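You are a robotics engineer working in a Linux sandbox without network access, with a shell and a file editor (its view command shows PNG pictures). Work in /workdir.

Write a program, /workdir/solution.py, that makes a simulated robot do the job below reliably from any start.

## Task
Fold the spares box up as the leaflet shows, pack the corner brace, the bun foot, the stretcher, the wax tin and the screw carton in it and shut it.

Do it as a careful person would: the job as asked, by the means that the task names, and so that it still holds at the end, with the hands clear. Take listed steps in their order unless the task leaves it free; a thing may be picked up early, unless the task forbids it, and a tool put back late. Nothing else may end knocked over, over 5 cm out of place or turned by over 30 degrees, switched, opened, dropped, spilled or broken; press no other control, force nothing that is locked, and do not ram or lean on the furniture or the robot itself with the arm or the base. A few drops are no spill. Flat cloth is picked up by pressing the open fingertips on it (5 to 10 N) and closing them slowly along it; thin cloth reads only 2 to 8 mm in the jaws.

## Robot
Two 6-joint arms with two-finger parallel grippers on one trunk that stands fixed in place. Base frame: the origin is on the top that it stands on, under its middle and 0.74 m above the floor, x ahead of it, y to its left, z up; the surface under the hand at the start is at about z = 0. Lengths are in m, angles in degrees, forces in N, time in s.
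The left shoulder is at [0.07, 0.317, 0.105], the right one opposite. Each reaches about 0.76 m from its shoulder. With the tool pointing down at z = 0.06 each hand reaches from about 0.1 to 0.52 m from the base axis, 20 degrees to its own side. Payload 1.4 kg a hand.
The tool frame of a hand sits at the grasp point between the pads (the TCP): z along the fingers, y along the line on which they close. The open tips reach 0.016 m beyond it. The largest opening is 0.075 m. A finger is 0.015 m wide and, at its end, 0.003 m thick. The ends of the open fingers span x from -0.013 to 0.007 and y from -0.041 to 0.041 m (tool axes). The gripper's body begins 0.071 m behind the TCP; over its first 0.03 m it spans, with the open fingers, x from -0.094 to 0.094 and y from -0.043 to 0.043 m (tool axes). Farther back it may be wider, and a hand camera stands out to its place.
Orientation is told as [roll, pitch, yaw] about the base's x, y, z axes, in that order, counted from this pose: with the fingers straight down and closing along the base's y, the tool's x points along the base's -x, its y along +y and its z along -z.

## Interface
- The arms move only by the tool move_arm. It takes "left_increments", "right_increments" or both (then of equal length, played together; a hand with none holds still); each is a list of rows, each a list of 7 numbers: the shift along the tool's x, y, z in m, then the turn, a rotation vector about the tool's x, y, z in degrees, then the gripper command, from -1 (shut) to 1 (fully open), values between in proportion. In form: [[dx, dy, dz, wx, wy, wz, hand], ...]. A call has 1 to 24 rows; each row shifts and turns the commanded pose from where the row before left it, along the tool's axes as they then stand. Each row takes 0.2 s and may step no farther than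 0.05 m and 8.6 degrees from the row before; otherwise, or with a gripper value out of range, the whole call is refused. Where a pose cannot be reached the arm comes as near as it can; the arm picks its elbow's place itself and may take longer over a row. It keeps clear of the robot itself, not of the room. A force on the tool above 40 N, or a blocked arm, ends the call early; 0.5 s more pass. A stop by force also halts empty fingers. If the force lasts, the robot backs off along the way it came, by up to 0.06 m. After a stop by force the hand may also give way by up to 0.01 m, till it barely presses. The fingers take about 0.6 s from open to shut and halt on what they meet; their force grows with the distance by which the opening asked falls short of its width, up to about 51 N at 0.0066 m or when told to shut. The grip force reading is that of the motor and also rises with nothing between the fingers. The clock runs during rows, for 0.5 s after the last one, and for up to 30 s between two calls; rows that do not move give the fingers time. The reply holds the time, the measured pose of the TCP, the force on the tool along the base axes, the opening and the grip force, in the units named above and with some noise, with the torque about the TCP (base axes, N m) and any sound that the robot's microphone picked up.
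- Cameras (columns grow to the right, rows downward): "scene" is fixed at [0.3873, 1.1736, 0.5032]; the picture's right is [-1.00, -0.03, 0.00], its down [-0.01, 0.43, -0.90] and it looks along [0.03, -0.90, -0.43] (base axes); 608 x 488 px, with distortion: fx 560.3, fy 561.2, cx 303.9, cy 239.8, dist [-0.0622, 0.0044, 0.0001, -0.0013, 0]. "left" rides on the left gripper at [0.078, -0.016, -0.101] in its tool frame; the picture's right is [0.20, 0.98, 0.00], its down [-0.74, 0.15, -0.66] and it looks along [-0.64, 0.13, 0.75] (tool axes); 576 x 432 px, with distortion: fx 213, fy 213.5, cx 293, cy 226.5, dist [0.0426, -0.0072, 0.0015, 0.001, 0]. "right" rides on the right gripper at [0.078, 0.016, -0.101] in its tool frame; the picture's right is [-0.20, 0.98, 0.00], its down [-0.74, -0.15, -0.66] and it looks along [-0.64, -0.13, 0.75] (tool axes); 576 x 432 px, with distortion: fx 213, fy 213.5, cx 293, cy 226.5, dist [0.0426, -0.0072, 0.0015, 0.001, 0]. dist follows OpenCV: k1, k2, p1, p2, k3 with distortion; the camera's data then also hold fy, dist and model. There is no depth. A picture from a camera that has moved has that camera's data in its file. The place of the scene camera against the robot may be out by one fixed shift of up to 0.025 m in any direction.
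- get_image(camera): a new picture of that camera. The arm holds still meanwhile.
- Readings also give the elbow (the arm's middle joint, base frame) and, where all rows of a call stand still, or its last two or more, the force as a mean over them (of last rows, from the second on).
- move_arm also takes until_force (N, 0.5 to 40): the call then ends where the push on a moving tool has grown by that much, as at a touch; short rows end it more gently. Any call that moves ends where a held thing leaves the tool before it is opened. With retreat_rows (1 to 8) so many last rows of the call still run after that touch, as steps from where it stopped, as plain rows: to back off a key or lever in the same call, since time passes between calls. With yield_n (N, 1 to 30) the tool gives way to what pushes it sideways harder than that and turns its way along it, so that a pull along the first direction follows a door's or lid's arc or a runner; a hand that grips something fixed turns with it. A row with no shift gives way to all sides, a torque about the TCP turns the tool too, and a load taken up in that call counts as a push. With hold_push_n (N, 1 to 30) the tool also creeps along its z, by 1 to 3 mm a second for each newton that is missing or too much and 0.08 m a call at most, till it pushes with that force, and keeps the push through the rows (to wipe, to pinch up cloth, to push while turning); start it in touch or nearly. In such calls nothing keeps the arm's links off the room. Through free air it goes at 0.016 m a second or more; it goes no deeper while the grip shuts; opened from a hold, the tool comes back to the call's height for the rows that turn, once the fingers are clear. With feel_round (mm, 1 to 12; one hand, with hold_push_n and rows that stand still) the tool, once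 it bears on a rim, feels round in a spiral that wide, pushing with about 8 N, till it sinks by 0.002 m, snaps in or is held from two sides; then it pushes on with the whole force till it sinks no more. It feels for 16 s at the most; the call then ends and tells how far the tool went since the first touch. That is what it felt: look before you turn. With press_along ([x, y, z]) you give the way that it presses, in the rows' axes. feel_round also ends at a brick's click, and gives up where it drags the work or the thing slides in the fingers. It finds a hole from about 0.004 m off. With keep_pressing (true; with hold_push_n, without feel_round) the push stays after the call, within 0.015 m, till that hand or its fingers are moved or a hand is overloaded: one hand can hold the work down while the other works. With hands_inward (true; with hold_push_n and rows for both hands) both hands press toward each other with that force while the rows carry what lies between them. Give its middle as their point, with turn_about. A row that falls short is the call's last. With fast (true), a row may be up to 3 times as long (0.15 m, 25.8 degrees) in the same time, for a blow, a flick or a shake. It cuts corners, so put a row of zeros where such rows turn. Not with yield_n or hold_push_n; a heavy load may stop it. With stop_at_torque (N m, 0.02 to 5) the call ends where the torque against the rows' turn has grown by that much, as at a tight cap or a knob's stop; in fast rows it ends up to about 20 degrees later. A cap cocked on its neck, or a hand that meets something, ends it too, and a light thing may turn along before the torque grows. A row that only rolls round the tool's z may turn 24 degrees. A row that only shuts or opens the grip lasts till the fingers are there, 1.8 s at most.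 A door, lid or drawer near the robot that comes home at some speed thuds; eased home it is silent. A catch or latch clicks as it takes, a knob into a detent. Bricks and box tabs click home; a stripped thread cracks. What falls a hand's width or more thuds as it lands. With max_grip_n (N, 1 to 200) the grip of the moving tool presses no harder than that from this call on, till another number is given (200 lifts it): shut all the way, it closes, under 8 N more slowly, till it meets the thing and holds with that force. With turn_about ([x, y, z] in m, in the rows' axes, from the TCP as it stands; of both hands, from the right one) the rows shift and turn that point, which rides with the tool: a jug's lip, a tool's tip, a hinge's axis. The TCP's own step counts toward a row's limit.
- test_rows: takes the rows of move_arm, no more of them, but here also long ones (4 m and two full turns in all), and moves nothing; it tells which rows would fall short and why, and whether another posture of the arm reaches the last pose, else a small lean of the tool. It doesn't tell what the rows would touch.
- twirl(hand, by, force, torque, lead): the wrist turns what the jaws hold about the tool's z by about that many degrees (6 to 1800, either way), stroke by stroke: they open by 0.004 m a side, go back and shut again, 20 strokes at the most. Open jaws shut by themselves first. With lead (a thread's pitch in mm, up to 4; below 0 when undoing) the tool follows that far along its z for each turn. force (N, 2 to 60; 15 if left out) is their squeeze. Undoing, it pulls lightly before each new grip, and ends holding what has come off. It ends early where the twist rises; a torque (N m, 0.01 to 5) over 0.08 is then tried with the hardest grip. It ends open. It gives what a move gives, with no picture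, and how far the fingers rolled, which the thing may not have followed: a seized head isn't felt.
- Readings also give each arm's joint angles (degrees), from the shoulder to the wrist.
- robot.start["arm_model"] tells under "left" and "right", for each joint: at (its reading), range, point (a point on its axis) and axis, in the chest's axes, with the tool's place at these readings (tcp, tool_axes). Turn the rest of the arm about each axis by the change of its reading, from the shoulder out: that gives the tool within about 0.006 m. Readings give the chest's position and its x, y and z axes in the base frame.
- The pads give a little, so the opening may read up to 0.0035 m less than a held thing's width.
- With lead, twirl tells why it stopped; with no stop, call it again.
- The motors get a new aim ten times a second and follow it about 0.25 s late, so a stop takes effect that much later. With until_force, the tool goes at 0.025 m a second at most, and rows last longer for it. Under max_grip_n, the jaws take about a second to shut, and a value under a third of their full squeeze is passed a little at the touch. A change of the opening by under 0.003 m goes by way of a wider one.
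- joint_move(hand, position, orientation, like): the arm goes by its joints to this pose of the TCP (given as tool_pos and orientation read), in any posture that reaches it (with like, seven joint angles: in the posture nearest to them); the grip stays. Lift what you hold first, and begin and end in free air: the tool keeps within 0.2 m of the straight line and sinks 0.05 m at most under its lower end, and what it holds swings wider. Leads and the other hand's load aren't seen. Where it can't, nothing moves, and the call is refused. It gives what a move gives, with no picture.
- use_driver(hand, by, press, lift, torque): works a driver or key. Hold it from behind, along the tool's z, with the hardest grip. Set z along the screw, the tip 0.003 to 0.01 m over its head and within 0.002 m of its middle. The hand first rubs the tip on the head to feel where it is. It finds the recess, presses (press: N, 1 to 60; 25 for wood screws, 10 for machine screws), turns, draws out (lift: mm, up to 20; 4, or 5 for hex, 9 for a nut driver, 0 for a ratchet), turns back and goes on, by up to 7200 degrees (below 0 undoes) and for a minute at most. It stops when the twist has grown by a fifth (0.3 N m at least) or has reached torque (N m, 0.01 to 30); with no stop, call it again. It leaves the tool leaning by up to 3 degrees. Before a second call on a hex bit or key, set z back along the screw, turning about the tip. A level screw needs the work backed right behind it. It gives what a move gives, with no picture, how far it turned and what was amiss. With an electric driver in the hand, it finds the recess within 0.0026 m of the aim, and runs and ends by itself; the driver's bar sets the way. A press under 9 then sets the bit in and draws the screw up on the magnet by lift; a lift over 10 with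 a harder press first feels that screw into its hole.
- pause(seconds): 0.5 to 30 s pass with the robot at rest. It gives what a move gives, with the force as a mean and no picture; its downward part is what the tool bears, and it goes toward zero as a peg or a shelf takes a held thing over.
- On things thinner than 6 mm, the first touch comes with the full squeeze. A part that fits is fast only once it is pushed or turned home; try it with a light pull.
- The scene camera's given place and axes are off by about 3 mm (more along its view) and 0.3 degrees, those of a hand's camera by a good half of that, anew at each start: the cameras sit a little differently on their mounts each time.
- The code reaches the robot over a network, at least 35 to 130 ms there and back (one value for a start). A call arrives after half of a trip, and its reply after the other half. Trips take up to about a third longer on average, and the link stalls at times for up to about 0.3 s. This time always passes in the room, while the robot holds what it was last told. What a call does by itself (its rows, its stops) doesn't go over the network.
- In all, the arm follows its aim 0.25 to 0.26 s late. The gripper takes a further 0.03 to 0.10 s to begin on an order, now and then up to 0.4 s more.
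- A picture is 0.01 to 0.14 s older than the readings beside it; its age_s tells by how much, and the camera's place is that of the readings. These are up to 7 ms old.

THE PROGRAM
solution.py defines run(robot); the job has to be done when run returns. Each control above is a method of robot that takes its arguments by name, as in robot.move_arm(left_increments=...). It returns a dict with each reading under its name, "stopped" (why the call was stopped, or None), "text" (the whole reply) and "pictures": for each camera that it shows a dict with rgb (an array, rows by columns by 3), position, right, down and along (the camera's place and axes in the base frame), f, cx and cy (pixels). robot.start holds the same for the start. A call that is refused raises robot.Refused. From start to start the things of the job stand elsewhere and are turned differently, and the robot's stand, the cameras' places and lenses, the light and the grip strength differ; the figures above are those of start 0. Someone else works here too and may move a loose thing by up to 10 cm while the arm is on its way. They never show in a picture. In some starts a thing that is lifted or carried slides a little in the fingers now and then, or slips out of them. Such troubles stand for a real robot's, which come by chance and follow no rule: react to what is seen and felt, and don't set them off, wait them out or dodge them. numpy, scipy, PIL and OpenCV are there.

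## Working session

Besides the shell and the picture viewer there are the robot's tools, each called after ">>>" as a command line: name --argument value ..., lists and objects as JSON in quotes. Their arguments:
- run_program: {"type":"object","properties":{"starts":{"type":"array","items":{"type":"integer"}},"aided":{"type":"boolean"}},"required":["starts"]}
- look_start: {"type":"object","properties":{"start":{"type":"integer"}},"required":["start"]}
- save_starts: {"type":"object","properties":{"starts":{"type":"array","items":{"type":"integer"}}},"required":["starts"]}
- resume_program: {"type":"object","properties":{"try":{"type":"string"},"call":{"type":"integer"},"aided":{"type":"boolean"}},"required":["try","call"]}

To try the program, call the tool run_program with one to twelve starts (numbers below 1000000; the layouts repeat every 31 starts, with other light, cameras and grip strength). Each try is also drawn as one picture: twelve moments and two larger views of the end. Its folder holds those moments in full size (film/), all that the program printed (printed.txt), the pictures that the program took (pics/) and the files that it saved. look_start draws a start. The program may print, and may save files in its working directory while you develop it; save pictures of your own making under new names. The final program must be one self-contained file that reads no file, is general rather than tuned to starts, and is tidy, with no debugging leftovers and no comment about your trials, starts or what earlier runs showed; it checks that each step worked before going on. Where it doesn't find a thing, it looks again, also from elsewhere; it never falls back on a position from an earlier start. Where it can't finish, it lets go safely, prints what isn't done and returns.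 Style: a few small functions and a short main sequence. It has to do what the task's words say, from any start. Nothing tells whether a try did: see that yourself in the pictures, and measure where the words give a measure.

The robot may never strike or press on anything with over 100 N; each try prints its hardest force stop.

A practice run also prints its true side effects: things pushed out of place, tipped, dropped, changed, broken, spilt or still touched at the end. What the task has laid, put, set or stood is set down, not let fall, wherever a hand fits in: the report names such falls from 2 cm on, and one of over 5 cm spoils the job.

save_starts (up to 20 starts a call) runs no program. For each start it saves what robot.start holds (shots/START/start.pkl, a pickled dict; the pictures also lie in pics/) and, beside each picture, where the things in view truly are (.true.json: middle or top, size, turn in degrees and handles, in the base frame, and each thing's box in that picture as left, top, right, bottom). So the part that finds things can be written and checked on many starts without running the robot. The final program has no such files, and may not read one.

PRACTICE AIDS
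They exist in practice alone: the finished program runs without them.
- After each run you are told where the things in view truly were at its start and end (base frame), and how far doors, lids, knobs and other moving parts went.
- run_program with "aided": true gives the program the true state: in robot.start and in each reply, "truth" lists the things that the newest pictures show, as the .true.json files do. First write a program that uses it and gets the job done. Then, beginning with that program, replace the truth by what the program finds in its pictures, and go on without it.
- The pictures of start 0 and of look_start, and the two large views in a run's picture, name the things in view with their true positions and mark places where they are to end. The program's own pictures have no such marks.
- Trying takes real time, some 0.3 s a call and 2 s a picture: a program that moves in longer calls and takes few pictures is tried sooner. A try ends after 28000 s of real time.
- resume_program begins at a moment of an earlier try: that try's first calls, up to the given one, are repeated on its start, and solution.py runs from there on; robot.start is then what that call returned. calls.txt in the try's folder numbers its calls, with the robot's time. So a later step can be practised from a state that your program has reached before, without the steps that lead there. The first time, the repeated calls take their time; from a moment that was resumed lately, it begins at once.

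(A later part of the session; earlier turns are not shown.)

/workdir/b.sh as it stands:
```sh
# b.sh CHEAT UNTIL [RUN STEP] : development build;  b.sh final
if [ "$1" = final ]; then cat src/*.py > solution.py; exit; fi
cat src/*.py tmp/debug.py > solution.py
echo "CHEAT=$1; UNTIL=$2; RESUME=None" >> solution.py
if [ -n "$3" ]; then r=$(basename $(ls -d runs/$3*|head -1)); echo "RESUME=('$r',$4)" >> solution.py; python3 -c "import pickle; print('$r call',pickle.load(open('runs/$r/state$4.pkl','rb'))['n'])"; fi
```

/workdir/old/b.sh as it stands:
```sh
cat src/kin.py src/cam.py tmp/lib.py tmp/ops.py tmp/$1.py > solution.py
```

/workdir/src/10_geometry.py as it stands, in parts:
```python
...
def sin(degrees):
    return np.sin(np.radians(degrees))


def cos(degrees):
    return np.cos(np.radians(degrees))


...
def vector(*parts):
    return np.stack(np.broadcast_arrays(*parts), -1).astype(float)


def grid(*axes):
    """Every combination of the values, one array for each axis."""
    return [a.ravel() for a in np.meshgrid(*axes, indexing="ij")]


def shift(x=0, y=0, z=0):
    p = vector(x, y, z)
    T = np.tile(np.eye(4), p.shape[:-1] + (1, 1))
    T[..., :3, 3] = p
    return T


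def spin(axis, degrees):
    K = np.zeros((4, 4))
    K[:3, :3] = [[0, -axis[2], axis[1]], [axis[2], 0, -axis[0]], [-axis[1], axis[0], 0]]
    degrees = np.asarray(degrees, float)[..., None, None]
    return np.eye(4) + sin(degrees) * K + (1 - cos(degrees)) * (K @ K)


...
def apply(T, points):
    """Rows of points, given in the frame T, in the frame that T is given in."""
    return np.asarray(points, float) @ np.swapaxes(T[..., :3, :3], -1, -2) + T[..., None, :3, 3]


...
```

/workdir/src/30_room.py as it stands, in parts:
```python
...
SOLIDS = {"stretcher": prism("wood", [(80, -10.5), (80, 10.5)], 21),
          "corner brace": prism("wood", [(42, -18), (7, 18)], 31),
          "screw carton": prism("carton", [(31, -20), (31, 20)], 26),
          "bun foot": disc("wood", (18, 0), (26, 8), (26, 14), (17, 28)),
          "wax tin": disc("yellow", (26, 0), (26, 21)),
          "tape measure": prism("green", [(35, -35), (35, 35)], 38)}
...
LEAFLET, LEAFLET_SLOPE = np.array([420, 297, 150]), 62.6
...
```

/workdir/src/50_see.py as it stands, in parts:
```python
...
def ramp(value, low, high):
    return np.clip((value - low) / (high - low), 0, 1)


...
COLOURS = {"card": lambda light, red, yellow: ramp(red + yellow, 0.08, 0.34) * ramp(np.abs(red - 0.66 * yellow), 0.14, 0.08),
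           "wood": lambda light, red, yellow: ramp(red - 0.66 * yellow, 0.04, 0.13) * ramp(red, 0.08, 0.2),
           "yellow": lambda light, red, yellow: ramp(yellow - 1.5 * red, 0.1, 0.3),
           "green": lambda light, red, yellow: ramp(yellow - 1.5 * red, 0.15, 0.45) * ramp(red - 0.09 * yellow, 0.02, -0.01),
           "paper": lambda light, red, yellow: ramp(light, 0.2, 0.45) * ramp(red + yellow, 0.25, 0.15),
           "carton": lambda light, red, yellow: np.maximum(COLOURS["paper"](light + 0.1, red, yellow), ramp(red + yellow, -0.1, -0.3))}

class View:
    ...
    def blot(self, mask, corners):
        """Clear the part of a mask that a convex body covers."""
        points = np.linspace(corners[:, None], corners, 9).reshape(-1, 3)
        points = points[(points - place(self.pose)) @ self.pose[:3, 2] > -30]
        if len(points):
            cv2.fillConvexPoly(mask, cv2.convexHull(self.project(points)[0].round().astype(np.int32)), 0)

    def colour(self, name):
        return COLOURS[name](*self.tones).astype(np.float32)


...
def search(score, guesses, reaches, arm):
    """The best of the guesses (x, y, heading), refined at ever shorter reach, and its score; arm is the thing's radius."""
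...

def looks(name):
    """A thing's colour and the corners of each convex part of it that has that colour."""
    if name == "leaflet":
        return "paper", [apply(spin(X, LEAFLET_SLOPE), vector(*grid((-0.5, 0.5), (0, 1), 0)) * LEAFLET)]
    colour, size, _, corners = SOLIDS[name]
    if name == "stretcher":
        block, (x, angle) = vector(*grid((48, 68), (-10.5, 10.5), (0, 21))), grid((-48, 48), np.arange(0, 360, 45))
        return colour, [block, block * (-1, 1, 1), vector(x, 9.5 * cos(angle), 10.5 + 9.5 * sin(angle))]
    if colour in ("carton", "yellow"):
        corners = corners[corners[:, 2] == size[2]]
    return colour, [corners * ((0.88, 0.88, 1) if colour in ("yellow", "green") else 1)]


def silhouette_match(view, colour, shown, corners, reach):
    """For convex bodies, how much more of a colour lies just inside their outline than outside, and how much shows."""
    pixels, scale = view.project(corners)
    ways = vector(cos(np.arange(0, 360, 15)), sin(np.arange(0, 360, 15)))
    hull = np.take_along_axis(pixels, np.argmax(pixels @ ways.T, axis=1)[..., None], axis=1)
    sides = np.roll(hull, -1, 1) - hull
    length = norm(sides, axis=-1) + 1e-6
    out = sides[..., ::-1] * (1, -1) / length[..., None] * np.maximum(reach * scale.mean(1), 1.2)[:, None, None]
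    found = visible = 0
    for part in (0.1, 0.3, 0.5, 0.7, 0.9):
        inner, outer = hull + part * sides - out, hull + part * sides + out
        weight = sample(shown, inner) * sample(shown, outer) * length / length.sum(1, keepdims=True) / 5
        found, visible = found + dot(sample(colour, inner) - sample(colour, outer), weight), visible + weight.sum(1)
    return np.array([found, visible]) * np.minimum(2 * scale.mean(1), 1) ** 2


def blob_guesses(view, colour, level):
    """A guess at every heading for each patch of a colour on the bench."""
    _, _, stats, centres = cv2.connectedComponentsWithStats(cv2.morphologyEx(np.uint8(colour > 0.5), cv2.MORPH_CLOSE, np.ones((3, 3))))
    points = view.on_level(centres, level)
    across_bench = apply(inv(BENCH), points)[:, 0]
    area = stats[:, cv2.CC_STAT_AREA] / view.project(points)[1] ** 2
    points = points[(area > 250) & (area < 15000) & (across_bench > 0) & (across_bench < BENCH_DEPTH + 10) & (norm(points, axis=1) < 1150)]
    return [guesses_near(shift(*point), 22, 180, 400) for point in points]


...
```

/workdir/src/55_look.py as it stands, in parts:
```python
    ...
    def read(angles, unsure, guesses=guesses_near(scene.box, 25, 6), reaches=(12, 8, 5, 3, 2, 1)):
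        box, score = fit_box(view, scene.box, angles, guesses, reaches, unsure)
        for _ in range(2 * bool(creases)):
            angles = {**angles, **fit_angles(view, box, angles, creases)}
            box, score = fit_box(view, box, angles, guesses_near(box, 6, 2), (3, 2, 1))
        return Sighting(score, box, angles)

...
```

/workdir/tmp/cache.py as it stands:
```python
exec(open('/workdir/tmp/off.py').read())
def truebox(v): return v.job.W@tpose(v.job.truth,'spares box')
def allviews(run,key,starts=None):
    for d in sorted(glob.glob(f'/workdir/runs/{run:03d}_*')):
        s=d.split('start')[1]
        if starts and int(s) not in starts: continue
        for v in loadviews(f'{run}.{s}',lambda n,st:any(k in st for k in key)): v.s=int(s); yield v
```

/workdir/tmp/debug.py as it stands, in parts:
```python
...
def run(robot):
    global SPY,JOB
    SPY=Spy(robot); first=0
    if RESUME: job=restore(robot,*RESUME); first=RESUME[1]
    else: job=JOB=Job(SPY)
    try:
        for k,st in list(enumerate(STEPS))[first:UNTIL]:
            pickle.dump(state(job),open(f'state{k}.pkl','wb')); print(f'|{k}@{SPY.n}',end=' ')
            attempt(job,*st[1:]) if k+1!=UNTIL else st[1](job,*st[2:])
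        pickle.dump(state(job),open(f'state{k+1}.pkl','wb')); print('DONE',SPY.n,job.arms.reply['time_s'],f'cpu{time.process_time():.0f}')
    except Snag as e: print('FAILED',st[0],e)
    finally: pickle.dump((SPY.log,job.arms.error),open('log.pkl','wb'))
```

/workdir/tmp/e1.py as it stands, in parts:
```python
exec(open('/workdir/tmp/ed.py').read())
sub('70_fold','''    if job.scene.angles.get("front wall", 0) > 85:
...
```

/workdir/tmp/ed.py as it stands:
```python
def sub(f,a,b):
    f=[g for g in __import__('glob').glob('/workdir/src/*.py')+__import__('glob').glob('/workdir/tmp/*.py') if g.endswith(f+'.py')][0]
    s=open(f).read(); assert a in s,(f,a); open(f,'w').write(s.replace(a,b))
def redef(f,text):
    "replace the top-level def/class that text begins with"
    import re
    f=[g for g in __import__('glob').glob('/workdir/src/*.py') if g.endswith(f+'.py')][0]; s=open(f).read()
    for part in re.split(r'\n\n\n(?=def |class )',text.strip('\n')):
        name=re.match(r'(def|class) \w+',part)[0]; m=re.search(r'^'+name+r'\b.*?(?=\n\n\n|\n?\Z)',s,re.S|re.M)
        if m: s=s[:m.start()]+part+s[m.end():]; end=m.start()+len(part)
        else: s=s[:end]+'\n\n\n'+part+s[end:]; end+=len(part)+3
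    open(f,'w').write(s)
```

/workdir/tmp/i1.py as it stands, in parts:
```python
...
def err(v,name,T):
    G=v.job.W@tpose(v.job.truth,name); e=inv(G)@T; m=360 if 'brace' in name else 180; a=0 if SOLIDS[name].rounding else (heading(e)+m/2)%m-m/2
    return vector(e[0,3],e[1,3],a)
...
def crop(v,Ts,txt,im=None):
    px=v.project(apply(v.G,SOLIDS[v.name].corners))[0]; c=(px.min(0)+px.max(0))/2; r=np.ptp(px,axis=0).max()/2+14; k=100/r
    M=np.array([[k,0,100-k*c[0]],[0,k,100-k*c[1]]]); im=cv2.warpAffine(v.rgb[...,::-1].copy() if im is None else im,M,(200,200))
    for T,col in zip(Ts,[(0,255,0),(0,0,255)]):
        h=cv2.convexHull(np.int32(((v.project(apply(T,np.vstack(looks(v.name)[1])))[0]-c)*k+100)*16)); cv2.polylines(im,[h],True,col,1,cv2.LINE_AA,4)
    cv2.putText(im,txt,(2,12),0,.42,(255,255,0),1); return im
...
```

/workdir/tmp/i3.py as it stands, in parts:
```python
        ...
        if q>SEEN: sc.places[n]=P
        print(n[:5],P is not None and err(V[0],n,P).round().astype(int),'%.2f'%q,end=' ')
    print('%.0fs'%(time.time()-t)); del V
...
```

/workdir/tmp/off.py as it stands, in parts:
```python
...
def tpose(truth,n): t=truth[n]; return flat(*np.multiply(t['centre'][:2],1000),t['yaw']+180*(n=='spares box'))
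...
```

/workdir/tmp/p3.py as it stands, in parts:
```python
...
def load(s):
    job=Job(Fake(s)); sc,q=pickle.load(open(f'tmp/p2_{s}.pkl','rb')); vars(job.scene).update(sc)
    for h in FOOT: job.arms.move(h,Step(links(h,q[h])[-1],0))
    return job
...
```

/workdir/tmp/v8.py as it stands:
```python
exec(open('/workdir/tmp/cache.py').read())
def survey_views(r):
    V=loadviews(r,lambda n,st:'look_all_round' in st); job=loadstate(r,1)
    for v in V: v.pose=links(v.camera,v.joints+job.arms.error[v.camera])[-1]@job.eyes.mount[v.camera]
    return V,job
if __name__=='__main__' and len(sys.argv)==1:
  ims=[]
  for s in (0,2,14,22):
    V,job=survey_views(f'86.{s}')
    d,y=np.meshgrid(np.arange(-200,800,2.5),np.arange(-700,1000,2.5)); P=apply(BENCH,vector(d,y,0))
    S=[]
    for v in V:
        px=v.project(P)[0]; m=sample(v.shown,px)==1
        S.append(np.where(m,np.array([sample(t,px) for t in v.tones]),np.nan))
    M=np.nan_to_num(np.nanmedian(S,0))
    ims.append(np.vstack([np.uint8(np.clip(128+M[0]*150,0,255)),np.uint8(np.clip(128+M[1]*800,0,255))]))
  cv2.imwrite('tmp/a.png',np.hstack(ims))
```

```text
truly, at the end (base frame, m): spares box middle [0.316, 0.395, 0.002], turned 174.0 degrees; corner brace middle [0.381, 0.616, 0.016], turned 173.0 degrees; spares box inside top [0.315, 0.394, 0.003], turned 174.0 degrees; bun foot middle [0.552, 0.462, 0.014], turned 127.0 degrees; stretcher middle [0.649, 0.529, 0.011], turned -13.0 degrees; wax tin middle [0.375, -0.265, 0.011], turned 153.0 degrees; screw carton middle [0.276, -0.019, 0.013], turned 86.0 degrees; spares box left side middle [0.419, 0.385, 0.027], turned to 83.6 degrees (shut 90.0, open 0.0); spares box back wall middle [0.305, 0.286, 0.002], turned to 0.0 degrees (shut 90.0, open 0.0);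 spares box front wall middle [0.326, 0.505, 0.002], turned to 0.2 degrees (shut 90.0, open 0.0); spares box left back ear middle [0.411, 0.276, 0.027], turned to -4.2 degrees (shut 90.0, open 0.0); spares box left front ear middle [0.432, 0.494, 0.027], turned to -3.9 degrees (shut 90.0, open 0.0); spares box right side middle [0.189, 0.408, 0.002], turned to 0.1 degrees (shut 90.0, open 0.0); spares box wall top middle [0.329, 0.533, 0.002], turned to -0.0 degrees (shut 90.0, open 0.0); spares box right back ear middle [0.178, 0.299, 0.002], turned to 0.2 degrees (shut 90.0, open 0.0); spares box inner wall middle [0.332, 0.562, 0.002], turned to -0.0 degrees (shut 90.0, open 0.0)
truly, parts that move: spares box right front ear turns from 90 (shut) to 0 (open) degrees: -0 at the start, -0 to -0 on the way, -0 at the end; spares box right side turns from 90 (shut) to 0 (open) degrees: 0 at the start, 0 to 0.1 on the way, 0.1 at the end; spares box wall top turns from 90 (shut) to 0 (open) degrees: -0 at the start, -0 to -0 on the way, -0 at the end; spares box front wall turns from 90 (shut) to 0 (open) degrees: -0 at the start, -0 to 0.2 on the way, 0.2 at the end; spares box inner wall turns from 90 (shut) to 0 (open) degrees: -0 at the start, -0 to -0 on the way, -0 at the end; spares box right back ear turns from 90 (shut) to 0 (open) degrees: 0 at the start, 0 to 0.2 on the way, 0.2 at the end; spares box back wall turns from 90 (shut) to 0 (open) degrees: -0 at the start, -0 to 0.1 on the way, 0 at the end; spares box left front ear turns from 90 (shut) to 0 (open) degrees: -0 at the start, -17.5 to -0 on the way, -3.9 at the end
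|0@0 |1@62 (35,-10,180) Traceback (most recent call last):
  File "<frozen runpy>", line 203, in _run_module_as_main
  File "<frozen runpy>", line 88, in _run_code
  File "solution.py", line 1821, in run
    attempt(job,*st[1:]) if k+1!=UNTIL else st[1](job,*st[2:])
    ~~~~~~~^^^^^^^^^^^^^
  File "solution.py", line 1712, in attempt
    return work(job, *args)
  File "solution.py", line 1270, in fold_up
    expect(job, name, 0.53 * far, least)
    ~~~~~~^^^^^^^^^^^^^^^^^^^^^^^^^^^^^^
  File "solution.py", line 1236, in expect
    inspect(job, name)
    ~~~~~~~^^^^^^^^^^^
  File "solution.py", line 1773, in w
    def w(*a,**k): r=g(*a,**k); o=f(r,*a); return r if o is None else o
                                  ~^^^^^^
  File "solution.py", line 1788, in d_angle
    t=SPY.angles(1).get(name); r=job.scene.angles[name]; print(f'{AB(name)}={r:.0f}'+f'/{t}'*(t is None or abs(t-r)>2.5),end=' ')
                                                                                     ~~~~~~~^^~~~~~~~~~~~~~~~~~~~~~~~~~~
TypeError: can't multiply sequence by non-int of type 'numpy.bool'

start 26: the program crashed; ended at 202 s after 93 calls; force stops 0; side effects: none; picture: runs/093_start26/film.png
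truly, at the start (base frame, m): spares box middle [0.364, 0.357, 0.002], turned 103.0 degrees; corner brace middle [0.454, 0.599, 0.016], turned 90.0 degrees; spares box inside top [0.362, 0.356, 0.003], turned 103.0 degrees; bun foot middle [0.61, 0.49, 0.014], turned -96.0 degrees; wax tin middle [0.261, -0.162, 0.011], turned 124.0 degrees; screw carton middle [0.39, -0.174, 0.013], turned 179.0 degrees; spares box right back ear middle [0.229, 0.455, 0.002], turned to 0.0 degrees (shut 90.0, open 0.0); spares box right side middle [0.335, 0.48, 0.002], turned to 0.0 degrees (shut 90.0, open 0.0); spares box right lid wing middle [0.126, 0.421, 0.002], turned to 0.0 degrees (shut 90.0, open 0.0); tape measure middle [0.198, -0.071, 0.019], turned -49.0 degrees; spares box back wall middle [0.257, 0.332, 0.002], turned to -0.0 degrees (shut 90.0, open 0.0); spares box lid middle [0.155, 0.308, 0.002], turned to 0.0 degrees (shut 90.0, open 0.0); spares box lid flap middle [0.058, 0.285, 0.002], turned to 0.0 degrees (shut 90.0, open 0.0); spares box front wall middle [0.471, 0.382, 0.002], turned to -0.0 degrees (shut 90.0, open 0.0); spares box wall top middle [0.499, 0.388, 0.002], turned to -0.0 degrees (shut 90.0, open 0.0); spares box inner wall middle [0.527, 0.395, 0.002], turned to -0.0 degrees (shut 90.0, open 0.0)
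truly, at the end (base frame, m): spares box middle [0.367, 0.358, 0.002], turned 101.0 degrees; corner brace middle [0.454, 0.599, 0.016], turned 90.0 degrees; spares box inside top [0.366, 0.358, 0.003], turned 101.0 degrees; bun foot middle [0.61, 0.49, 0.014], turned -96.0 degrees; stretcher middle [0.715, 0.59, 0.011], turned 17.0 degrees; wax tin middle [0.261, -0.162, 0.011], turned 124.0 degrees; screw carton middle [0.39, -0.174, 0.013], turned 179.0 degrees; spares box back wall middle [0.26, 0.337, 0.002], turned to -0.0 degrees (shut 90.0, open 0.0); spares box left side middle [0.388, 0.256, 0.027], turned to 82.4 degrees (shut 90.0, open 0.0); spares box left back ear middle [0.281, 0.233, 0.027], turned to -2.1 degrees (shut 90.0, open 0.0); spares box right side middle [0.343, 0.483, 0.002], turned to 0.1 degrees (shut 90.0, open 0.0); spares box right back ear middle [0.236, 0.462, 0.002], turned to 0.2 degrees (shut 90.0, open 0.0); spares box front wall middle [0.475, 0.38, 0.002], turned to 0.0 degrees (shut 90.0, open 0.0); spares box lid middle [0.157, 0.317, 0.002], turned to 0.0 degrees (shut 90.0, open 0.0); spares box left front ear middle [0.496, 0.276, 0.027], turned to -1.8 degrees (shut 90.0, open 0.0); spares box wall top middle [0.504, 0.385, 0.002], turned to -0.1 degrees (shut 90.0, open 0.0)
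truly, parts that move: spares box right back ear turns from 90 (shut) to 0 (open) degrees: 0 at the start, 0 to 0.2 on the way, 0.2 at the end; spares box right side turns from 90 (shut) to 0 (open) degrees: 0 at the start, 0 to 0.1 on the way, 0.1 at the end; spares box right lid wing turns from 90 (shut) to 0 (open) degrees: 0 at the start, 0 to 0 on the way, 0 at the end; spares box back wall turns from 90 (shut) to 0 (open) degrees: -0 at the start, -0 to 0.1 on the way, -0 at the end; spares box lid turns from 90 (shut) to 0 (open) degrees: 0 at the start, 0 to 0 on the way, 0 at the end; spares box lid flap turns from 90 (shut) to 0 (open) degrees: 0 at the start, 0 to 0 on the way, 0 at the end; spares box front wall turns from 90 (shut) to 0 (open) degrees: -0 at the start, -0 to 0.3 on the way, 0 at the end; spares box wall top turns from 90 (shut) to 0 (open) degrees: -0 at the start, -0.1 to -0 on the way, -0.1 at the end
|0@0 <screw carton 59 err[ 23. -24.] -74 s0.59 t0> |1@61 (0,-10,180) Traceback (most recent call last):
  File "<frozen runpy>", line 203, in _run_module_as_main
  File "<frozen runpy>", line 88, in _run_code
  File "solution.py", line 1821, in run
    attempt(job,*st[1:]) if k+1!=UNTIL else st[1](job,*st[2:])
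    ~~~~~~~^^^^^^^^^^^^^
  File "solution.py", line 1712, in attempt
    return work(job, *args)
  File "solution.py", line 1270, in fold_up
    expect(job, name, 0.53 * far, least)
    ~~~~~~^^^^^^^^^^^^^^^^^^^^^^^^^^^^^^
  File "solution.py", line 1236, in expect
    inspect(job, name)
    ~~~~~~~^^^^^^^^^^^
  File "solution.py", line 1773, in w
    def w(*a,**k): r=g(*a,**k); o=f(r,*a); return r if o is None else o
                                  ~^^^^^^
  File "solution.py", line 1788, in d_angle
    t=SPY.angles(1).get(name); r=job.scene.angles[name]; print(f'{AB(name)}={r:.0f}'+f'/{t}'*(t is None or abs(t-r)>2.5),end=' ')
                                                                                     ~~~~~~~^^~~~~~~~~~~~~~~~~~~~~~~~~~~
TypeError: can't multiply sequence by non-int of type 'numpy.bool'

start 30: the program crashed; ended at 191 s after 94 calls; force stops 0; side effects: none; picture: runs/093_start30/film.png
truly, at the start (base frame, m): spares box middle [0.276, 0.364, 0.002], turned 102.0 degrees; corner brace middle [0.552, 0.332, 0.016], turned -142.0 degrees; spares box inside top [0.274, 0.364, 0.003], turned 102.0 degrees; bun foot middle [0.515, 0.511, 0.014], turned -27.0 degrees; stretcher middle [0.741, 0.518, 0.011], turned -17.0 degrees; wax tin middle [0.396, -0.152, 0.011], turned 177.0 degrees; screw carton middle [0.275, -0.23, 0.013], turned 127.0 degrees; spares box right back ear middle [0.143, 0.466, 0.002], turned to 0.0 degrees (shut 90.0, open 0.0); spares box right side middle [0.25, 0.489, 0.002], turned to 0.0 degrees (shut 90.0, open 0.0); spares box right lid wing middle [0.039, 0.434, 0.002], turned to 0.0 degrees (shut 90.0, open 0.0); tape measure middle [0.198, -0.071, 0.019], turned -49.0 degrees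; spares box right front ear middle [0.357, 0.511, 0.002], turned to -0.0 degrees (shut 90.0, open 0.0); spares box back wall middle [0.169, 0.342, 0.002], turned to -0.0 degrees (shut 90.0, open 0.0); spares box lid middle [0.066, 0.32, 0.002], turned to 0.0 degrees (shut 90.0, open 0.0); spares box front wall middle [0.384, 0.387, 0.002], turned to -0.0 degrees (shut 90.0, open 0.0); spares box wall top middle [0.412, 0.393, 0.002], turned to -0.0 degrees (shut 90.0, open 0.0)
truly, at the end (base frame, m): spares box middle [0.277, 0.367, 0.002], turned 101.0 degrees; corner brace middle [0.552, 0.332, 0.016], turned -142.0 degrees; spares box inside top [0.275, 0.367, 0.003], turned 101.0 degrees; bun foot middle [0.515, 0.511, 0.014], turned -27.0 degrees; stretcher middle [0.741, 0.518, 0.011], turned -17.0 degrees; wax tin middle [0.396, -0.152, 0.011], turned 177.0 degrees; screw carton middle [0.275, -0.23, 0.013], turned 127.0 degrees; spares box left side middle [0.298, 0.265, 0.027], turned to 82.4 degrees (shut 90.0, open 0.0); spares box left back ear middle [0.191, 0.242, 0.027], turned to -2.2 degrees (shut 90.0, open 0.0); spares box back wall middle [0.169, 0.346, 0.002], turned to 0.0 degrees (shut 90.0, open 0.0); spares box left front ear middle [0.406, 0.285, 0.027], turned to -2.3 degrees (shut 90.0, open 0.0); spares box front wall middle [0.384, 0.389, 0.002], turned to 0.2 degrees (shut 90.0, open 0.0); spares box wall top middle [0.413, 0.395, 0.002], turned to -0.1 degrees (shut 90.0, open 0.0); spares box right side middle [0.251, 0.492, 0.002], turned to 0.1 degrees (shut 90.0, open 0.0); spares box right back ear middle [0.144, 0.47, 0.002], turned to 0.2 degrees (shut 90.0, open 0.0); spares box lid middle [0.067, 0.325, 0.002], turned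 to -0.0 degrees (shut 90.0, open 0.0)
truly, parts that move: spares box right back ear turns from 90 (shut) to 0 (open) degrees: 0 at the start, 0 to 0.2 on the way, 0.2 at the end; spares box right side turns from 90 (shut) to 0 (open) degrees: 0 at the start, 0 to 0.1 on the way, 0.1 at the end; spares box right lid wing turns from 90 (shut) to 0 (open) degrees: 0 at the start, 0 to 0 on the way, 0 at the end; spares box right front ear turns from 90 (shut) to 0 (open) degrees: -0 at the start, -0 to 0.2 on the way, 0.2 at the end; spares box back wall turns from 90 (shut) to 0 (open) degrees: -0 at the start, -0 to 0.9 on the way, 0 at the end; spares box lid turns from 90 (shut) to 0 (open) degrees: 0 at the start, 0 to 0 on the way, -0 at the end; spares box front wall turns from 90 (shut) to 0 (open) degrees: -0 at the start, -0 to 0.9 on the way, 0.2 at the end; spares box wall top turns from 90 (shut) to 0 (open) degrees: -0 at the start, -0.1 to -0 on the way, -0.1 at the end
|0@0 |1@62 (-15,0,180) Traceback (most recent call last):
  File "<frozen runpy>", line 203, in _run_module_as_main
  File "<frozen runpy>", line 88, in _run_code
  File "solution.py", line 1821, in run
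    attempt(job,*st[1:]) if k+1!=UNTIL else st[1](job,*st[2:])
    ~~~~~~~^^^^^^^^^^^^^
  File "solution.py", line 1712, in attempt
    return work(job, *args)
  File "solution.py", line 1270, in fold_up
    expect(job, name, 0.53 * far, least)
    ~~~~~~^^^^^^^^^^^^^^^^^^^^^^^^^^^^^^
  File "solution.py", line 1236, in expect
    inspect(job, name)
    ~~~~~~~^^^^^^^^^^^
  File "solution.py", line 1773, in w
    def w(*a,**k): r=g(*a,**k); o=f(r,*a); return r if o is None else o
                                  ~^^^^^^
  File "solution.py", line 1788, in d_angle
    t=SPY.angles(1).get(name); r=job.scene.angles[name]; print(f'{AB(name)}={r:.0f}'+f'/{t}'*(t is None or abs(t-r)>2.5),end=' ')
                                                                                     ~~~~~~~^^~~~~~~~~~~~~~~~~~~~~~~~~~~
TypeError: can't multiply sequence by non-int of type 'numpy.bool'
```

```bash
cd /workdir; python3 - <<'E'
exec(open('tmp/ed.py').read())
sub('debug',"f'/{t}'*(t is None","f'/{t}'*bool(t is None")
sub('debug',"    finally: pickle","    except Exception as e: print('CRASH',repr(e),[(f.name,f.lineno) for f in traceback.extract_tb(e.__traceback__)][-3:])\n    finally: pickle")
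E
cat > tmp/i4.py <<'E'
import sys,time; a=sys.argv; sys.argv=['',1]
exec(open('/workdir/tmp/v8.py').read()); exec(open('/workdir/tmp/i1.py').read())
ims=[]
for s in (13,26):
    V,job=survey_views(f'93.{s}'); n='screw carton'
    for G in (job.scene.places[n],job.W@tpose(job.truth,n)):
        R=[silhouette_match(v,v.colour('carton'),v.shown,apply(G[None],looks(n)[1][0]),3)[:,0] for v in V]
        for k in np.argsort([-r[1] for r in R])[:4]:
            v=V[k]; v.G=G; v.name=n; ims.append(crop(v,[G],f'{s}.{k} {R[k]}'))
cv2.imwrite('tmp/a.png',np.vstack([np.hstack(ims[i:i+8]) for i in range(0,len(ims),8)]))
LAY=pickle.load(open('/workdir/tmp/layouts.pkl','rb')); LAY[26]['stretcher']=job.truth['stretcher']; pickle.dump(LAY,open('/workdir/tmp/layouts.pkl','wb'))
E
python3 tmp/i4.py
```

```text
(no output)
```

View /workdir/tmp/a.png

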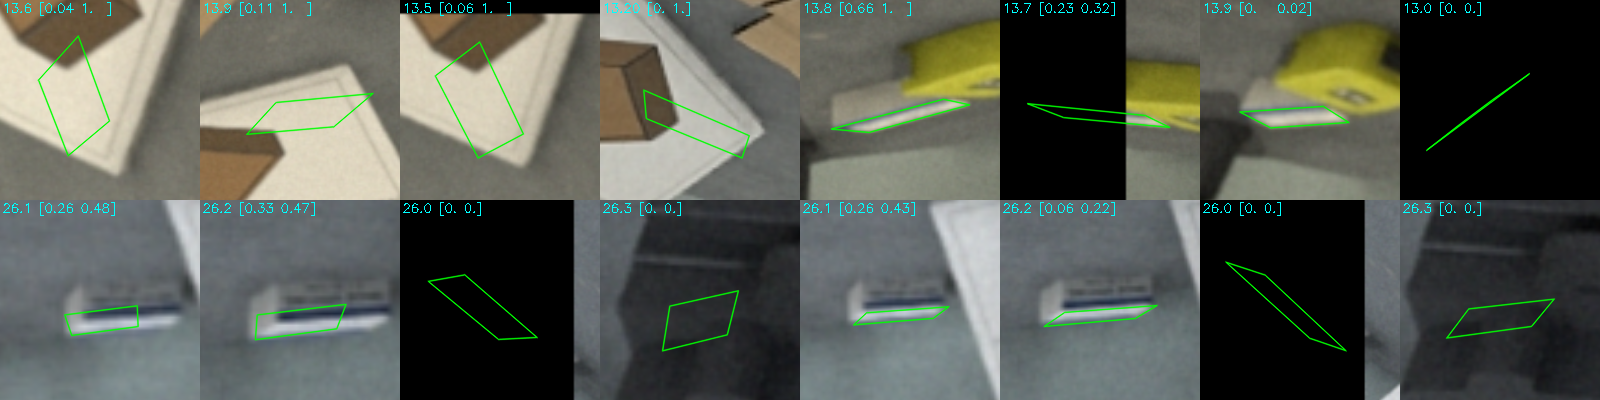

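```bash
cd /workdir; python3 - <<'E'
exec(open('tmp/ed.py').read())
redef('see','''def looks(name):
    """The colour and the corners of each convex part by which a thing is known."""
    if name == "leaflet":
        return [("paper", apply(spin(X, LEAFLET_SLOPE), vector(*grid((-0.5, 0.5), (0, 1), 0)) * LEAFLET))]
    colour, size, _, corners = SOLIDS[name]
    top = corners[corners[:, 2] == size[2]]
    block, (x, angle) = vector(*grid((48, 68), (-10.5, 10.5), (0, 21))), grid((-48, 48), np.arange(0, 360, 45))
    return {"stretcher": [(colour, vector(x, 9.5 * cos(angle), 10.5 + 9.5 * sin(angle))), (colour, block), (colour, block * (-1, 1, 1))],
            "screw carton": [(colour, top), ("blue", np.maximum(top, (-size[0], 9, 0)))],
            "wax tin": [(colour, top * (0.88, 0.88, 1))],
            "tape measure": [(colour, corners * (0.88, 0.88, 1))]}.get(name, [(colour, corners)])


def fit_thing(scene, name, views, guesses=None, reaches=(7, 5, 3, 2, 1.2, 1)):
    """The pose of a thing that fits the pictures best, and how well (0 to 1)."""
    parts, images = looks(name), []
    level = shift(z=scene.places[name][2, 3] if name in scene.places and guesses is not None else 0)
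    for view in views:
        shown = view.shown.copy()
        for other, T in scene.places.items():
            for colour, corners in looks(other):
                if other != name and colour in ("paper", "green", parts[0][0]):
                    view.blot(shown, apply(T, corners + 4 * np.sign(corners - corners.mean(0)) * (1 + (colour != "wood"))))
        images += [(view, view.colour(colour), shown, corners) for colour, corners in parts]
    if guesses is None:
        guesses = [each for view, colour, shown, corners in images[::len(parts)] for each in blob_guesses(view, colour * shown, corners[:, 2].mean())]
        if not guesses:
            return None, 0
        guesses = np.vstack(guesses)[::1 + len(guesses) // 5]

    def score(poses, reach):
        found, visible = sum(silhouette_match(*each, apply(level @ poses, corners), reach) for *each, corners in images) / len(parts)
        return found / np.maximum(visible + 0.1, 0.8)

    T, _ = search(score, guesses, reaches, norm(parts[-1][1][:, :2], axis=1).max())
    return level @ T, score(T[None], max(3, reaches[-1]))[0]
''')
sub('see','22, 180, 400)','22, 180, 1500)')
sub('see','''           "carton": lambda light, red, yellow: np.maximum(COLOURS["paper"](light + 0.1, red, yellow), ramp(red + yellow, -0.1, -0.3))}''',
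'''           "blue": lambda light, red, yellow: ramp(red + yellow, -0.12, -0.4),
           "carton": lambda light, *hues: np.maximum(COLOURS["paper"](light + 0.1, *hues), COLOURS["blue"](light, *hues))}''')
sub('i1','np.vstack(looks(v.name)[1])','np.vstack([c for _,c in looks(v.name)])')
sub('i3',"print(n[:5],P is not None and err(V[0],n,P).round().astype(int),'%.2f'%q,end=' ')","print(n[:5],P is not None and n in job.truth and int(norm(err(V[0],n,P)[:2])),'%.2f'%q,end=' ')")
E
export OMP_NUM_THREADS=1; (python3 tmp/i1.py 86 | grep "carton'" > tmp/p0.txt 2>&1 &) ; python3 tmp/i3.py 93 '(2,3,5,7,8,11,13,15,16,25,26,30)' ; cat tmp/p0.txt
```

```text
2 tape  9 0.59 wax t 3 0.69 screw 3 0.70 stret 1 0.54 bun f 1 0.93 corne 1 0.93 23s
3 tape  7 0.66 wax t 3 0.73 screw 2 0.59 stret 0 0.68 bun f 0 0.90 corne 1 0.86 24s
5 tape  2 0.69 wax t 1 0.81 screw 0 0.83 stret 1 0.68 bun f 2 0.90 corne 1 0.91 19s
7 tape  5 0.64 wax t 1 0.75 screw 1 0.75 stret 3 0.48 bun f 0 0.88 corne 2 0.86 20s
8 tape  7 0.72 wax t 2 0.60 screw 4 0.67 stret 67 0.28 bun f 3 0.76 corne 2 0.87 27s
11 tape  4 0.70 wax t 1 0.86 screw 1 0.82 stret 1 0.65 bun f 1 0.86 corne 1 0.90 24s
13 tape  3 0.75 wax t 0 0.78 screw 8 0.20 stret 8 0.46 bun f 0 0.84 corne 3 0.73 22s
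15 tape  6 0.70 wax t 4 0.82 screw 5 0.70 stret 3 0.64 bun f 2 0.80 corne 2 0.89 23s
16 tape  1 0.71 wax t 4 0.77 screw 2 0.60 stret 2 0.65 bun f 2 0.86 corne 1 0.85 24s
25 tape  4 0.60 wax t 0 0.75 screw 1 0.92 stret 1 0.62 bun f 2 0.85 corne 1 0.73 22s
26 tape  5 0.75 wax t False 0.00 screw 523 0.24 stret 1 0.52 bun f 0 0.86 corne 0 0.86 19s
30 tape  6 0.56 wax t 2 0.85 screw 1 0.72 stret 1 0.65 bun f 2 0.89 corne 1 0.94 18s
('screw carton', 'box', True) 7 med [0.45 0.65 0.7  0.9 ] max [1.5 2.1 1.2] smin 0.85
('screw carton', 'check', False) 12 med [1.87 1.03 0.79 0.75] max [3.2 4.7 1.6] smin 0.39
('screw carton', 'check', True) 5 med [2.75 0.31 0.21 0.32] max [4.8 0.8 0.6] smin 0.31
('screw carton', 'find', False) 11 med [1.26 0.53 0.24 0.9 ] max [1.9 4.9 0.6] smin 0.77
('screw carton', 'find', True) 10 med [1.04 0.76 0.34 0.91] max [4.1 1.3 1. ] smin 0.72
```

```bash
cd /workdir; sh b.sh 0 3
```

```text
(no output)
```

>>> run_program --starts '[26]' --aided true

```text
start 26: the program ran to its end; ended at 243 s after 104 calls; force stops 0; side effects: none; picture: runs/094_start26/film.png
truly, at the start (base frame, m): spares box middle [0.364, 0.357, 0.002], turned 103.0 degrees; corner brace middle [0.454, 0.599, 0.016], turned 90.0 degrees; spares box inside top [0.362, 0.356, 0.003], turned 103.0 degrees; bun foot middle [0.61, 0.49, 0.014], turned -96.0 degrees; wax tin middle [0.261, -0.162, 0.011], turned 124.0 degrees; screw carton middle [0.39, -0.174, 0.013], turned 179.0 degrees; spares box right back ear middle [0.229, 0.455, 0.002], turned to 0.0 degrees (shut 90.0, open 0.0); spares box right side middle [0.335, 0.48, 0.002], turned to 0.0 degrees (shut 90.0, open 0.0); spares box right lid wing middle [0.126, 0.421, 0.002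], turned to 0.0 degrees (shut 90.0, open 0.0); tape measure middle [0.198, -0.071, 0.019], turned -49.0 degrees; spares box back wall middle [0.257, 0.332, 0.002], turned to -0.0 degrees (shut 90.0, open 0.0); spares box lid middle [0.155, 0.308, 0.002], turned to 0.0 degrees (shut 90.0, open 0.0); spares box lid flap middle [0.058, 0.285, 0.002], turned to 0.0 degrees (shut 90.0, open 0.0); spares box front wall middle [0.471, 0.382, 0.002], turned to -0.0 degrees (shut 90.0, open 0.0); spares box wall top middle [0.499, 0.388, 0.002], turned to -0.0 degrees (shut 90.0, open 0.0); spares box inner wall middle [0.527, 0.395, 0.002], turned to -0.0 degrees (shut 90.0, open 0.0)
truly, at the end (base frame, m): spares box middle [0.367, 0.291, 0.002], turned 137.0 degrees; corner brace middle [0.454, 0.599, 0.016], turned 90.0 degrees; spares box inside top [0.366, 0.29, 0.003], turned 137.0 degrees; bun foot middle [0.61, 0.49, 0.014], turned -96.0 degrees; stretcher middle [0.715, 0.59, 0.011], turned 17.0 degrees; wax tin middle [0.261, -0.162, 0.011], turned 124.0 degrees; screw carton middle [0.39, -0.174, 0.013], turned 179.0 degrees; spares box back wall middle [0.292, 0.212, 0.002], turned to 0.0 degrees (shut 90.0, open 0.0); spares box left back ear middle [0.369, 0.14, 0.027], turned to -1.8 degrees (shut 90.0, open 0.0); spares box right back ear middle [0.2, 0.299, 0.002], turned to 0.2 degrees (shut 90.0, open 0.0); spares box left side middle [0.444, 0.22, 0.027], turned to 83.1 degrees (shut 90.0, open 0.0); spares box right side middle [0.275, 0.379, 0.002], turned to 0.2 degrees (shut 90.0, open 0.0); spares box lid middle [0.22, 0.135, 0.002], turned to -0.0 degrees (shut 90.0, open 0.0); spares box right lid wing middle [0.133, 0.213, 0.002], turned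 to 0.0 degrees (shut 90.0, open 0.0); spares box front wall middle [0.443, 0.371, 0.002], turned to 0.1 degrees (shut 90.0, open 0.0); spares box left lid wing middle [0.303, 0.053, 0.002], turned to 0.1 degrees (shut 90.0, open 0.0)
truly, parts that move: spares box right back ear turns from 90 (shut) to 0 (open) degrees: 0 at the start, 0 to 0.2 on the way, 0.2 at the end; spares box right side turns from 90 (shut) to 0 (open) degrees: 0 at the start, 0 to 0.2 on the way, 0.2 at the end; spares box right lid wing turns from 90 (shut) to 0 (open) degrees: 0 at the start, 0 to 0 on the way, 0 at the end; spares box back wall turns from 90 (shut) to 0 (open) degrees: -0 at the start, -0 to 0.1 on the way, 0 at the end; spares box lid turns from 90 (shut) to 0 (open) degrees: 0 at the start, -0.1 to 0 on the way, -0 at the end; spares box lid flap turns from 90 (shut) to 0 (open) degrees: 0 at the start, 0 to 0 on the way, 0 at the end; spares box front wall turns from 90 (shut) to 0 (open) degrees: -0 at the start, -0 to 0.4 on the way, 0.1 at the end; spares box wall top turns from 90 (shut) to 0 (open) degrees: -0 at the start, -0.1 to -0 on the way, -0.1 at the end
|0@0 <screw carton 59 err[ 23. -19.] -65 s0.35 t0> |1@63 (0,-10,180) LS=82 |2@95 CARRY[269. 201.   3.]->[267. 205.   2.] DONE 104 242.4 cpu40
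```

```bash
cd /workdir; sh b.sh 0 None; rm -rf runs/093_*/pics; df -h . | tail -1
```

```text
/dev/vda        252G  4.3G   77G   6% /
```

>>> run_program --starts '[2,3,5,7,8,11,13,15,16,25,26,30]' --aided true

```text
start 2: the program ran to its end; ended at 1077 s after 423 calls; force stops 0; side effects: none; picture: runs/095_start2/film.png
truly, at the start (base frame, m): spares box middle [0.241, 0.352, 0.002], turned 149.0 degrees; corner brace middle [0.465, 0.417, 0.016], turned 24.0 degrees; spares box inside top [0.24, 0.35, 0.003], turned 149.0 degrees; bun foot middle [0.589, 0.301, 0.014], turned -143.0 degrees; stretcher middle [0.613, 0.521, 0.011], turned -128.0 degrees; screw carton middle [0.274, -0.327, 0.013], turned 33.0 degrees; spares box right front ear middle [0.188, 0.511, 0.002], turned to -0.0 degrees (shut 90.0, open 0.0); spares box right side middle [0.132, 0.417, 0.002], turned to 0.0 degrees (shut 90.0, open 0.0); spares box front wall middle [0.297, 0.446, 0.002], turned to -0.0 degrees (shut 90.0, open 0.0); spares box wall top middle [0.312, 0.471, 0.002], turned to -0.0 degrees (shut 90.0, open 0.0); spares box inner wall middle [0.326, 0.495, 0.002], turned to -0.0 degrees (shut 90.0, open 0.0); tape measure middle [0.128, -0.141, 0.019], turned -49.0 degrees; spares box right back ear middle [0.076, 0.322, 0.002], turned to 0.0 degrees (shut 90.0, open 0.0); leaflet middle [0.417, -0.012, 0.133], turned -150.0 degrees; spares box back wall middle [0.185, 0.257, 0.002], turned to -0.0 degrees (shut 90.0, open 0.0); spares box left front ear middle [0.407, 0.381, 0.002], turned to -0.0 degrees (shut 90.0, open 0.0)
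truly, at the end (base frame, m): spares box middle [0.356, 0.292, 0.002], turned 135.0 degrees; corner brace middle [0.412, 0.288, 0.019], turned -45.0 degrees; spares box inside top [0.355, 0.291, 0.003], turned 135.0 degrees; bun foot middle [0.335, 0.35, 0.017], turned -10.0 degrees; stretcher middle [0.312, 0.247, 0.014], turned 135.0 degrees; wax tin middle [0.114, -0.238, 0.011], turned 134.0 degrees; screw carton middle [0.384, 0.243, 0.016], turned 45.0 degrees; tape measure middle [0.128, -0.141, 0.019], turned -49.0 degrees; spares box lid flap middle [0.132, 0.072, 0.002], turned to 0.4 degrees (shut 90.0, open 0.0); spares box left lid wing middle [0.283, 0.056, 0.002], turned to 1.1 degrees (shut 90.0, open 0.0); leaflet middle [0.421, -0.016, 0.133], turned -149.0 degrees; spares box right side middle [0.284, 0.365, 0.027], turned to 89.1 degrees (shut 90.0, open 0.0); spares box lid middle [0.203, 0.142, 0.002], turned to -0.0 degrees (shut 90.0, open 0.0); spares box right back ear middle [0.247, 0.288, 0.027], turned to 90.5 degrees (shut 90.0, open 0.0); spares box wall top middle [0.414, 0.349, 0.053], turned to 85.9 degrees (shut 90.0, open 0.0); spares box inner wall middle [0.411, 0.346, 0.028], turned to 93.3 degrees (shut 90.0, open 0.0)
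truly, parts that move: spares box right front ear turns from 90 (shut) to 0 (open) degrees: -0 at the start, -9.7 to 136.3 on the way, 89.6 at the end; spares box right side turns from 90 (shut) to 0 (open) degrees: 0 at the start, 0 to 139.3 on the way, 89.1 at the end; spares box front wall turns from 90 (shut) to 0 (open) degrees: -0 at the start, -0.3 to 91.3 on the way, 89.4 at the end; spares box wall top turns from 90 (shut) to 0 (open) degrees: -0 at the start, -2 to 87.6 on the way, 85.9 at the end; spares box inner wall turns from 90 (shut) to 0 (open) degrees: -0 at the start, -0.1 to 127.2 on the way, 93.3 at the end; spares box right back ear turns from 90 (shut) to 0 (open) degrees: 0 at the start, -9.7 to 167.6 on the way, 90.5 at the end; spares box back wall turns from 90 (shut) to 0 (open) degrees: -0 at the start, -3.7 to 6.6 on the way, 0 at the end; spares box left front ear turns from 90 (shut) to 0 (open) degrees: -0 at the start, -16.9 to 137.8 on the way, 89.6 at the end
|0@0 |1@63 (-15,0,180) LS=84 |2@98 pick CB:l s0 l0 w36 CARRY[251. 201.  -0.]->[248. 200.   0.] |3@125 (35,12,0) RS=82 |4@160 ((30,-245,100,25),25,(-90,10)) LFE=78 |5@176 ((30,-245,100,25),0,(90,0)) RFE=76 |6@187 ((50,-262,100,35),0,(-90,10)) LBE=88 |7@203 ((30,-245,125,25),25,(90,0)) RBE=91 |8@219 (0,12,0) IW=50 |9@255 ((30,-245,125,25),) !282 ['heard: click, click']
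FW=88 |10@287 pick STR:l s0 l0 w19 |11@305 pick CB:l s0 l0 w36 |12@323 pick SC:r s0 l-12 w43 |13@346 pick BF:l s0 l0 w51 |14@368 !372 ['right: row 12 (row 12: joint 4 at its end (1 is at the shoulder); short by 0.005 m and 1.0 degrees)']
Trying again: the right arm fell short (out of reach).
Trying again: the wax tin isn't gripped right.
Trying again: no hand can bring the wax tin to the box.
Trying again: no hand can bring the wax tin to the box.
FAILED pack the wax tin no hand can bring the wax tin to the box

start 3: the program ran to its end; ended at 1356 s after 540 calls; force stops 0; side effects: none; picture: runs/095_start3/film.png
truly, at the start (base frame, m): spares box middle [0.276, 0.282, 0.002], turned 122.0 degrees; corner brace middle [0.411, 0.575, 0.016], turned -25.0 degrees; spares box inside top [0.275, 0.281, 0.003], turned 122.0 degrees; bun foot middle [0.537, 0.429, 0.014], turned 37.0 degrees; stretcher middle [0.492, 0.211, 0.011], turned 46.0 degrees; wax tin middle [0.322, -0.276, 0.011], turned -48.0 degrees; screw carton middle [0.237, -0.234, 0.013], turned 145.0 degrees; spares box right side middle [0.208, 0.389, 0.002], turned to 0.0 degrees (shut 90.0, open 0.0); spares box right front ear middle [0.301, 0.448, 0.002], turned to -0.0 degrees (shut 90.0, open 0.0); tape measure middle [0.128, -0.141, 0.019], turned -49.0 degrees; spares box right back ear middle [0.116, 0.331, 0.002], turned to 0.0 degrees (shut 90.0, open 0.0); leaflet middle [0.494, -0.006, 0.133], turned -136.0 degrees; spares box front wall middle [0.369, 0.34, 0.002], turned to -0.0 degrees (shut 90.0, open 0.0); spares box right lid wing middle [0.03, 0.265, 0.002], turned to 0.0 degrees (shut 90.0, open 0.0); spares box wall top middle [0.393, 0.356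, 0.002], turned to -0.0 degrees (shut 90.0, open 0.0); spares box inner wall middle [0.417, 0.371, 0.002], turned to -0.0 degrees (shut 90.0, open 0.0)
truly, at the end (base frame, m): spares box lid middle [0.358, 0.29, 0.049], turned to 92.3 degrees (shut 90.0, open 0.0); spares box right lid wing middle [0.282, 0.349, 0.029], turned to 93.0 degrees (shut 90.0, open 0.0); spares box right side middle [0.279, 0.355, 0.027], turned to 89.5 degrees (shut 90.0, open 0.0); spares box wall top middle [0.409, 0.359, 0.053], turned to 82.4 degrees (shut 90.0, open 0.0); spares box back wall middle [0.31, 0.227, 0.027], turned to 90.5 degrees (shut 90.0, open 0.0); spares box lid flap middle [0.402, 0.349, 0.024], turned to 101.3 degrees (shut 90.0, open 0.0); spares box inner wall middle [0.407, 0.355, 0.028], turned to 96.7 degrees (shut 90.0, open 0.0); spares box right front ear middle [0.351, 0.402, 0.027], turned to 89.6 degrees (shut 90.0, open 0.0); spares box front wall middle [0.411, 0.361, 0.027], turned to 89.5 degrees (shut 90.0, open 0.0); spares box left lid wing middle [0.437, 0.233, 0.029], turned to 87.9 degrees (shut 90.0, open 0.0); spares box left side middle [0.442, 0.233, 0.027], turned to 89.5 degrees (shut 90.0, open 0.0); tape measure middle [0.128, -0.141, 0.019], turned -49.0 degrees; leaflet middle [0.494, -0.006, 0.133], turned -136.0 degrees
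truly, parts that move: spares box right side turns from 90 (shut) to 0 (open) degrees: 0 at the start, 0 to 143.3 on the way, 89.5 at the end; spares box right front ear turns from 90 (shut) to 0 (open) degrees: -0 at the start, -19.6 to 136.4 on the way, 89.6 at the end; spares box right back ear turns from 90 (shut) to 0 (open) degrees: 0 at the start, -4.7 to 168.3 on the way, 90.5 at the end; spares box front wall turns from 90 (shut) to 0 (open) degrees: -0 at the start, -0.3 to 91.1 on the way, 89.5 at the end; spares box right lid wing turns from 90 (shut) to 0 (open) degrees: 0 at the start, 0 to 162.8 on the way, 93 at the end; spares box wall top turns from 90 (shut) to 0 (open) degrees: -0 at the start, -2.3 to 88.7 on the way, 82.4 at the end; spares box inner wall turns from 90 (shut) to 0 (open) degrees: -0 at the start, -0.1 to 125.9 on the way, 96.7 at the end; spares box back wall turns from 90 (shut) to 0 (open) degrees: -0 at the start, -2.1 to 90.5 on the way, 90.5 at the end
|0@0 |1@63 (15,0,180) LS=74 Trying again: the left side stands at only 74 degrees.
(-35,12,180) LS=82 |2@110 CARRY[271. 197.   3.]->[270. 196.   3.] |3@119 (35,12,0) RS=83 |4@149 ((30,-245,125,25),25,(-90,0)) LFE=78 |5@165 ((30,-245,125,25),0,(90,0)) RFE=78 |6@176 ((50,-262,100,35),0,(-90,0)) LBE=91 |7@192 ((30,-245,125,25),25,(90,0)) RBE=89 |8@208 (-15,12,0) IW=51 |9@245 ((30,-245,125,25),) !276 ['heard: click, click']
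FW=88 |10@281 pick STR:l s0 l0 w19 |11@298 pick CB:l s0 l0 w36 |12@316 pick SC:r s0 l0 w40 pick SC:l s0 l0 w40 |13@356 pick BF:l s0 l0 w51 |14@373 pick WT:r s0 l0 w50 |15@392 CARRY[265. 426.  -1.]->[271. 421.  -2.] |16@404 (-15,12,180) LW=62 |17@429 (15,12,0) RW=93 |18@460 (-35,12,180) FLA=86 Trying again: the flap stands at only 86 degrees.
(-35,22,180) FLA=99 |19@506 CARRY[271. 197.   3.]->[276. 200.   4.] |20@516 (90,50) BW=89 LID=91 DONE 540 1356.0 cpu135

start 5: the program ran to its end; ended at 1319 s after 524 calls; force stops 0; side effects: none; picture: runs/095_start5/film.png
truly, at the start (base frame, m): spares box middle [0.321, 0.313, 0.002], turned 120.0 degrees; corner brace middle [0.631, 0.477, 0.016], turned 44.0 degrees; spares box inside top [0.319, 0.312, 0.003], turned 120.0 degrees; bun foot middle [0.488, 0.634, 0.014], turned -130.0 degrees; stretcher middle [0.572, 0.569, 0.011], turned 3.0 degrees; wax tin middle [0.384, -0.161, 0.011], turned 164.0 degrees; screw carton middle [0.275, 0.039, 0.013], turned 22.0 degrees; spares box right side middle [0.258, 0.423, 0.002], turned to 0.0 degrees (shut 90.0, open 0.0); spares box right back ear middle [0.163, 0.369, 0.002], turned to 0.0 degrees (shut 90.0, open 0.0); spares box right front ear middle [0.353, 0.478, 0.002], turned to -0.0 degrees (shut 90.0, open 0.0); tape measure middle [0.198, -0.071, 0.019], turned -49.0 degrees; spares box right lid wing middle [0.074, 0.306, 0.002], turned to 0.0 degrees (shut 90.0, open 0.0); spares box back wall middle [0.226, 0.259, 0.002], turned to -0.0 degrees (shut 90.0, open 0.0); spares box front wall middle [0.416, 0.368, 0.002], turned to -0.0 degrees (shut 90.0, open 0.0); spares box wall top middle [0.441, 0.382, 0.002], turned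 to -0.0 degrees (shut 90.0, open 0.0); spares box lid middle [0.135, 0.207, 0.002], turned to 0.0 degrees (shut 90.0, open 0.0)
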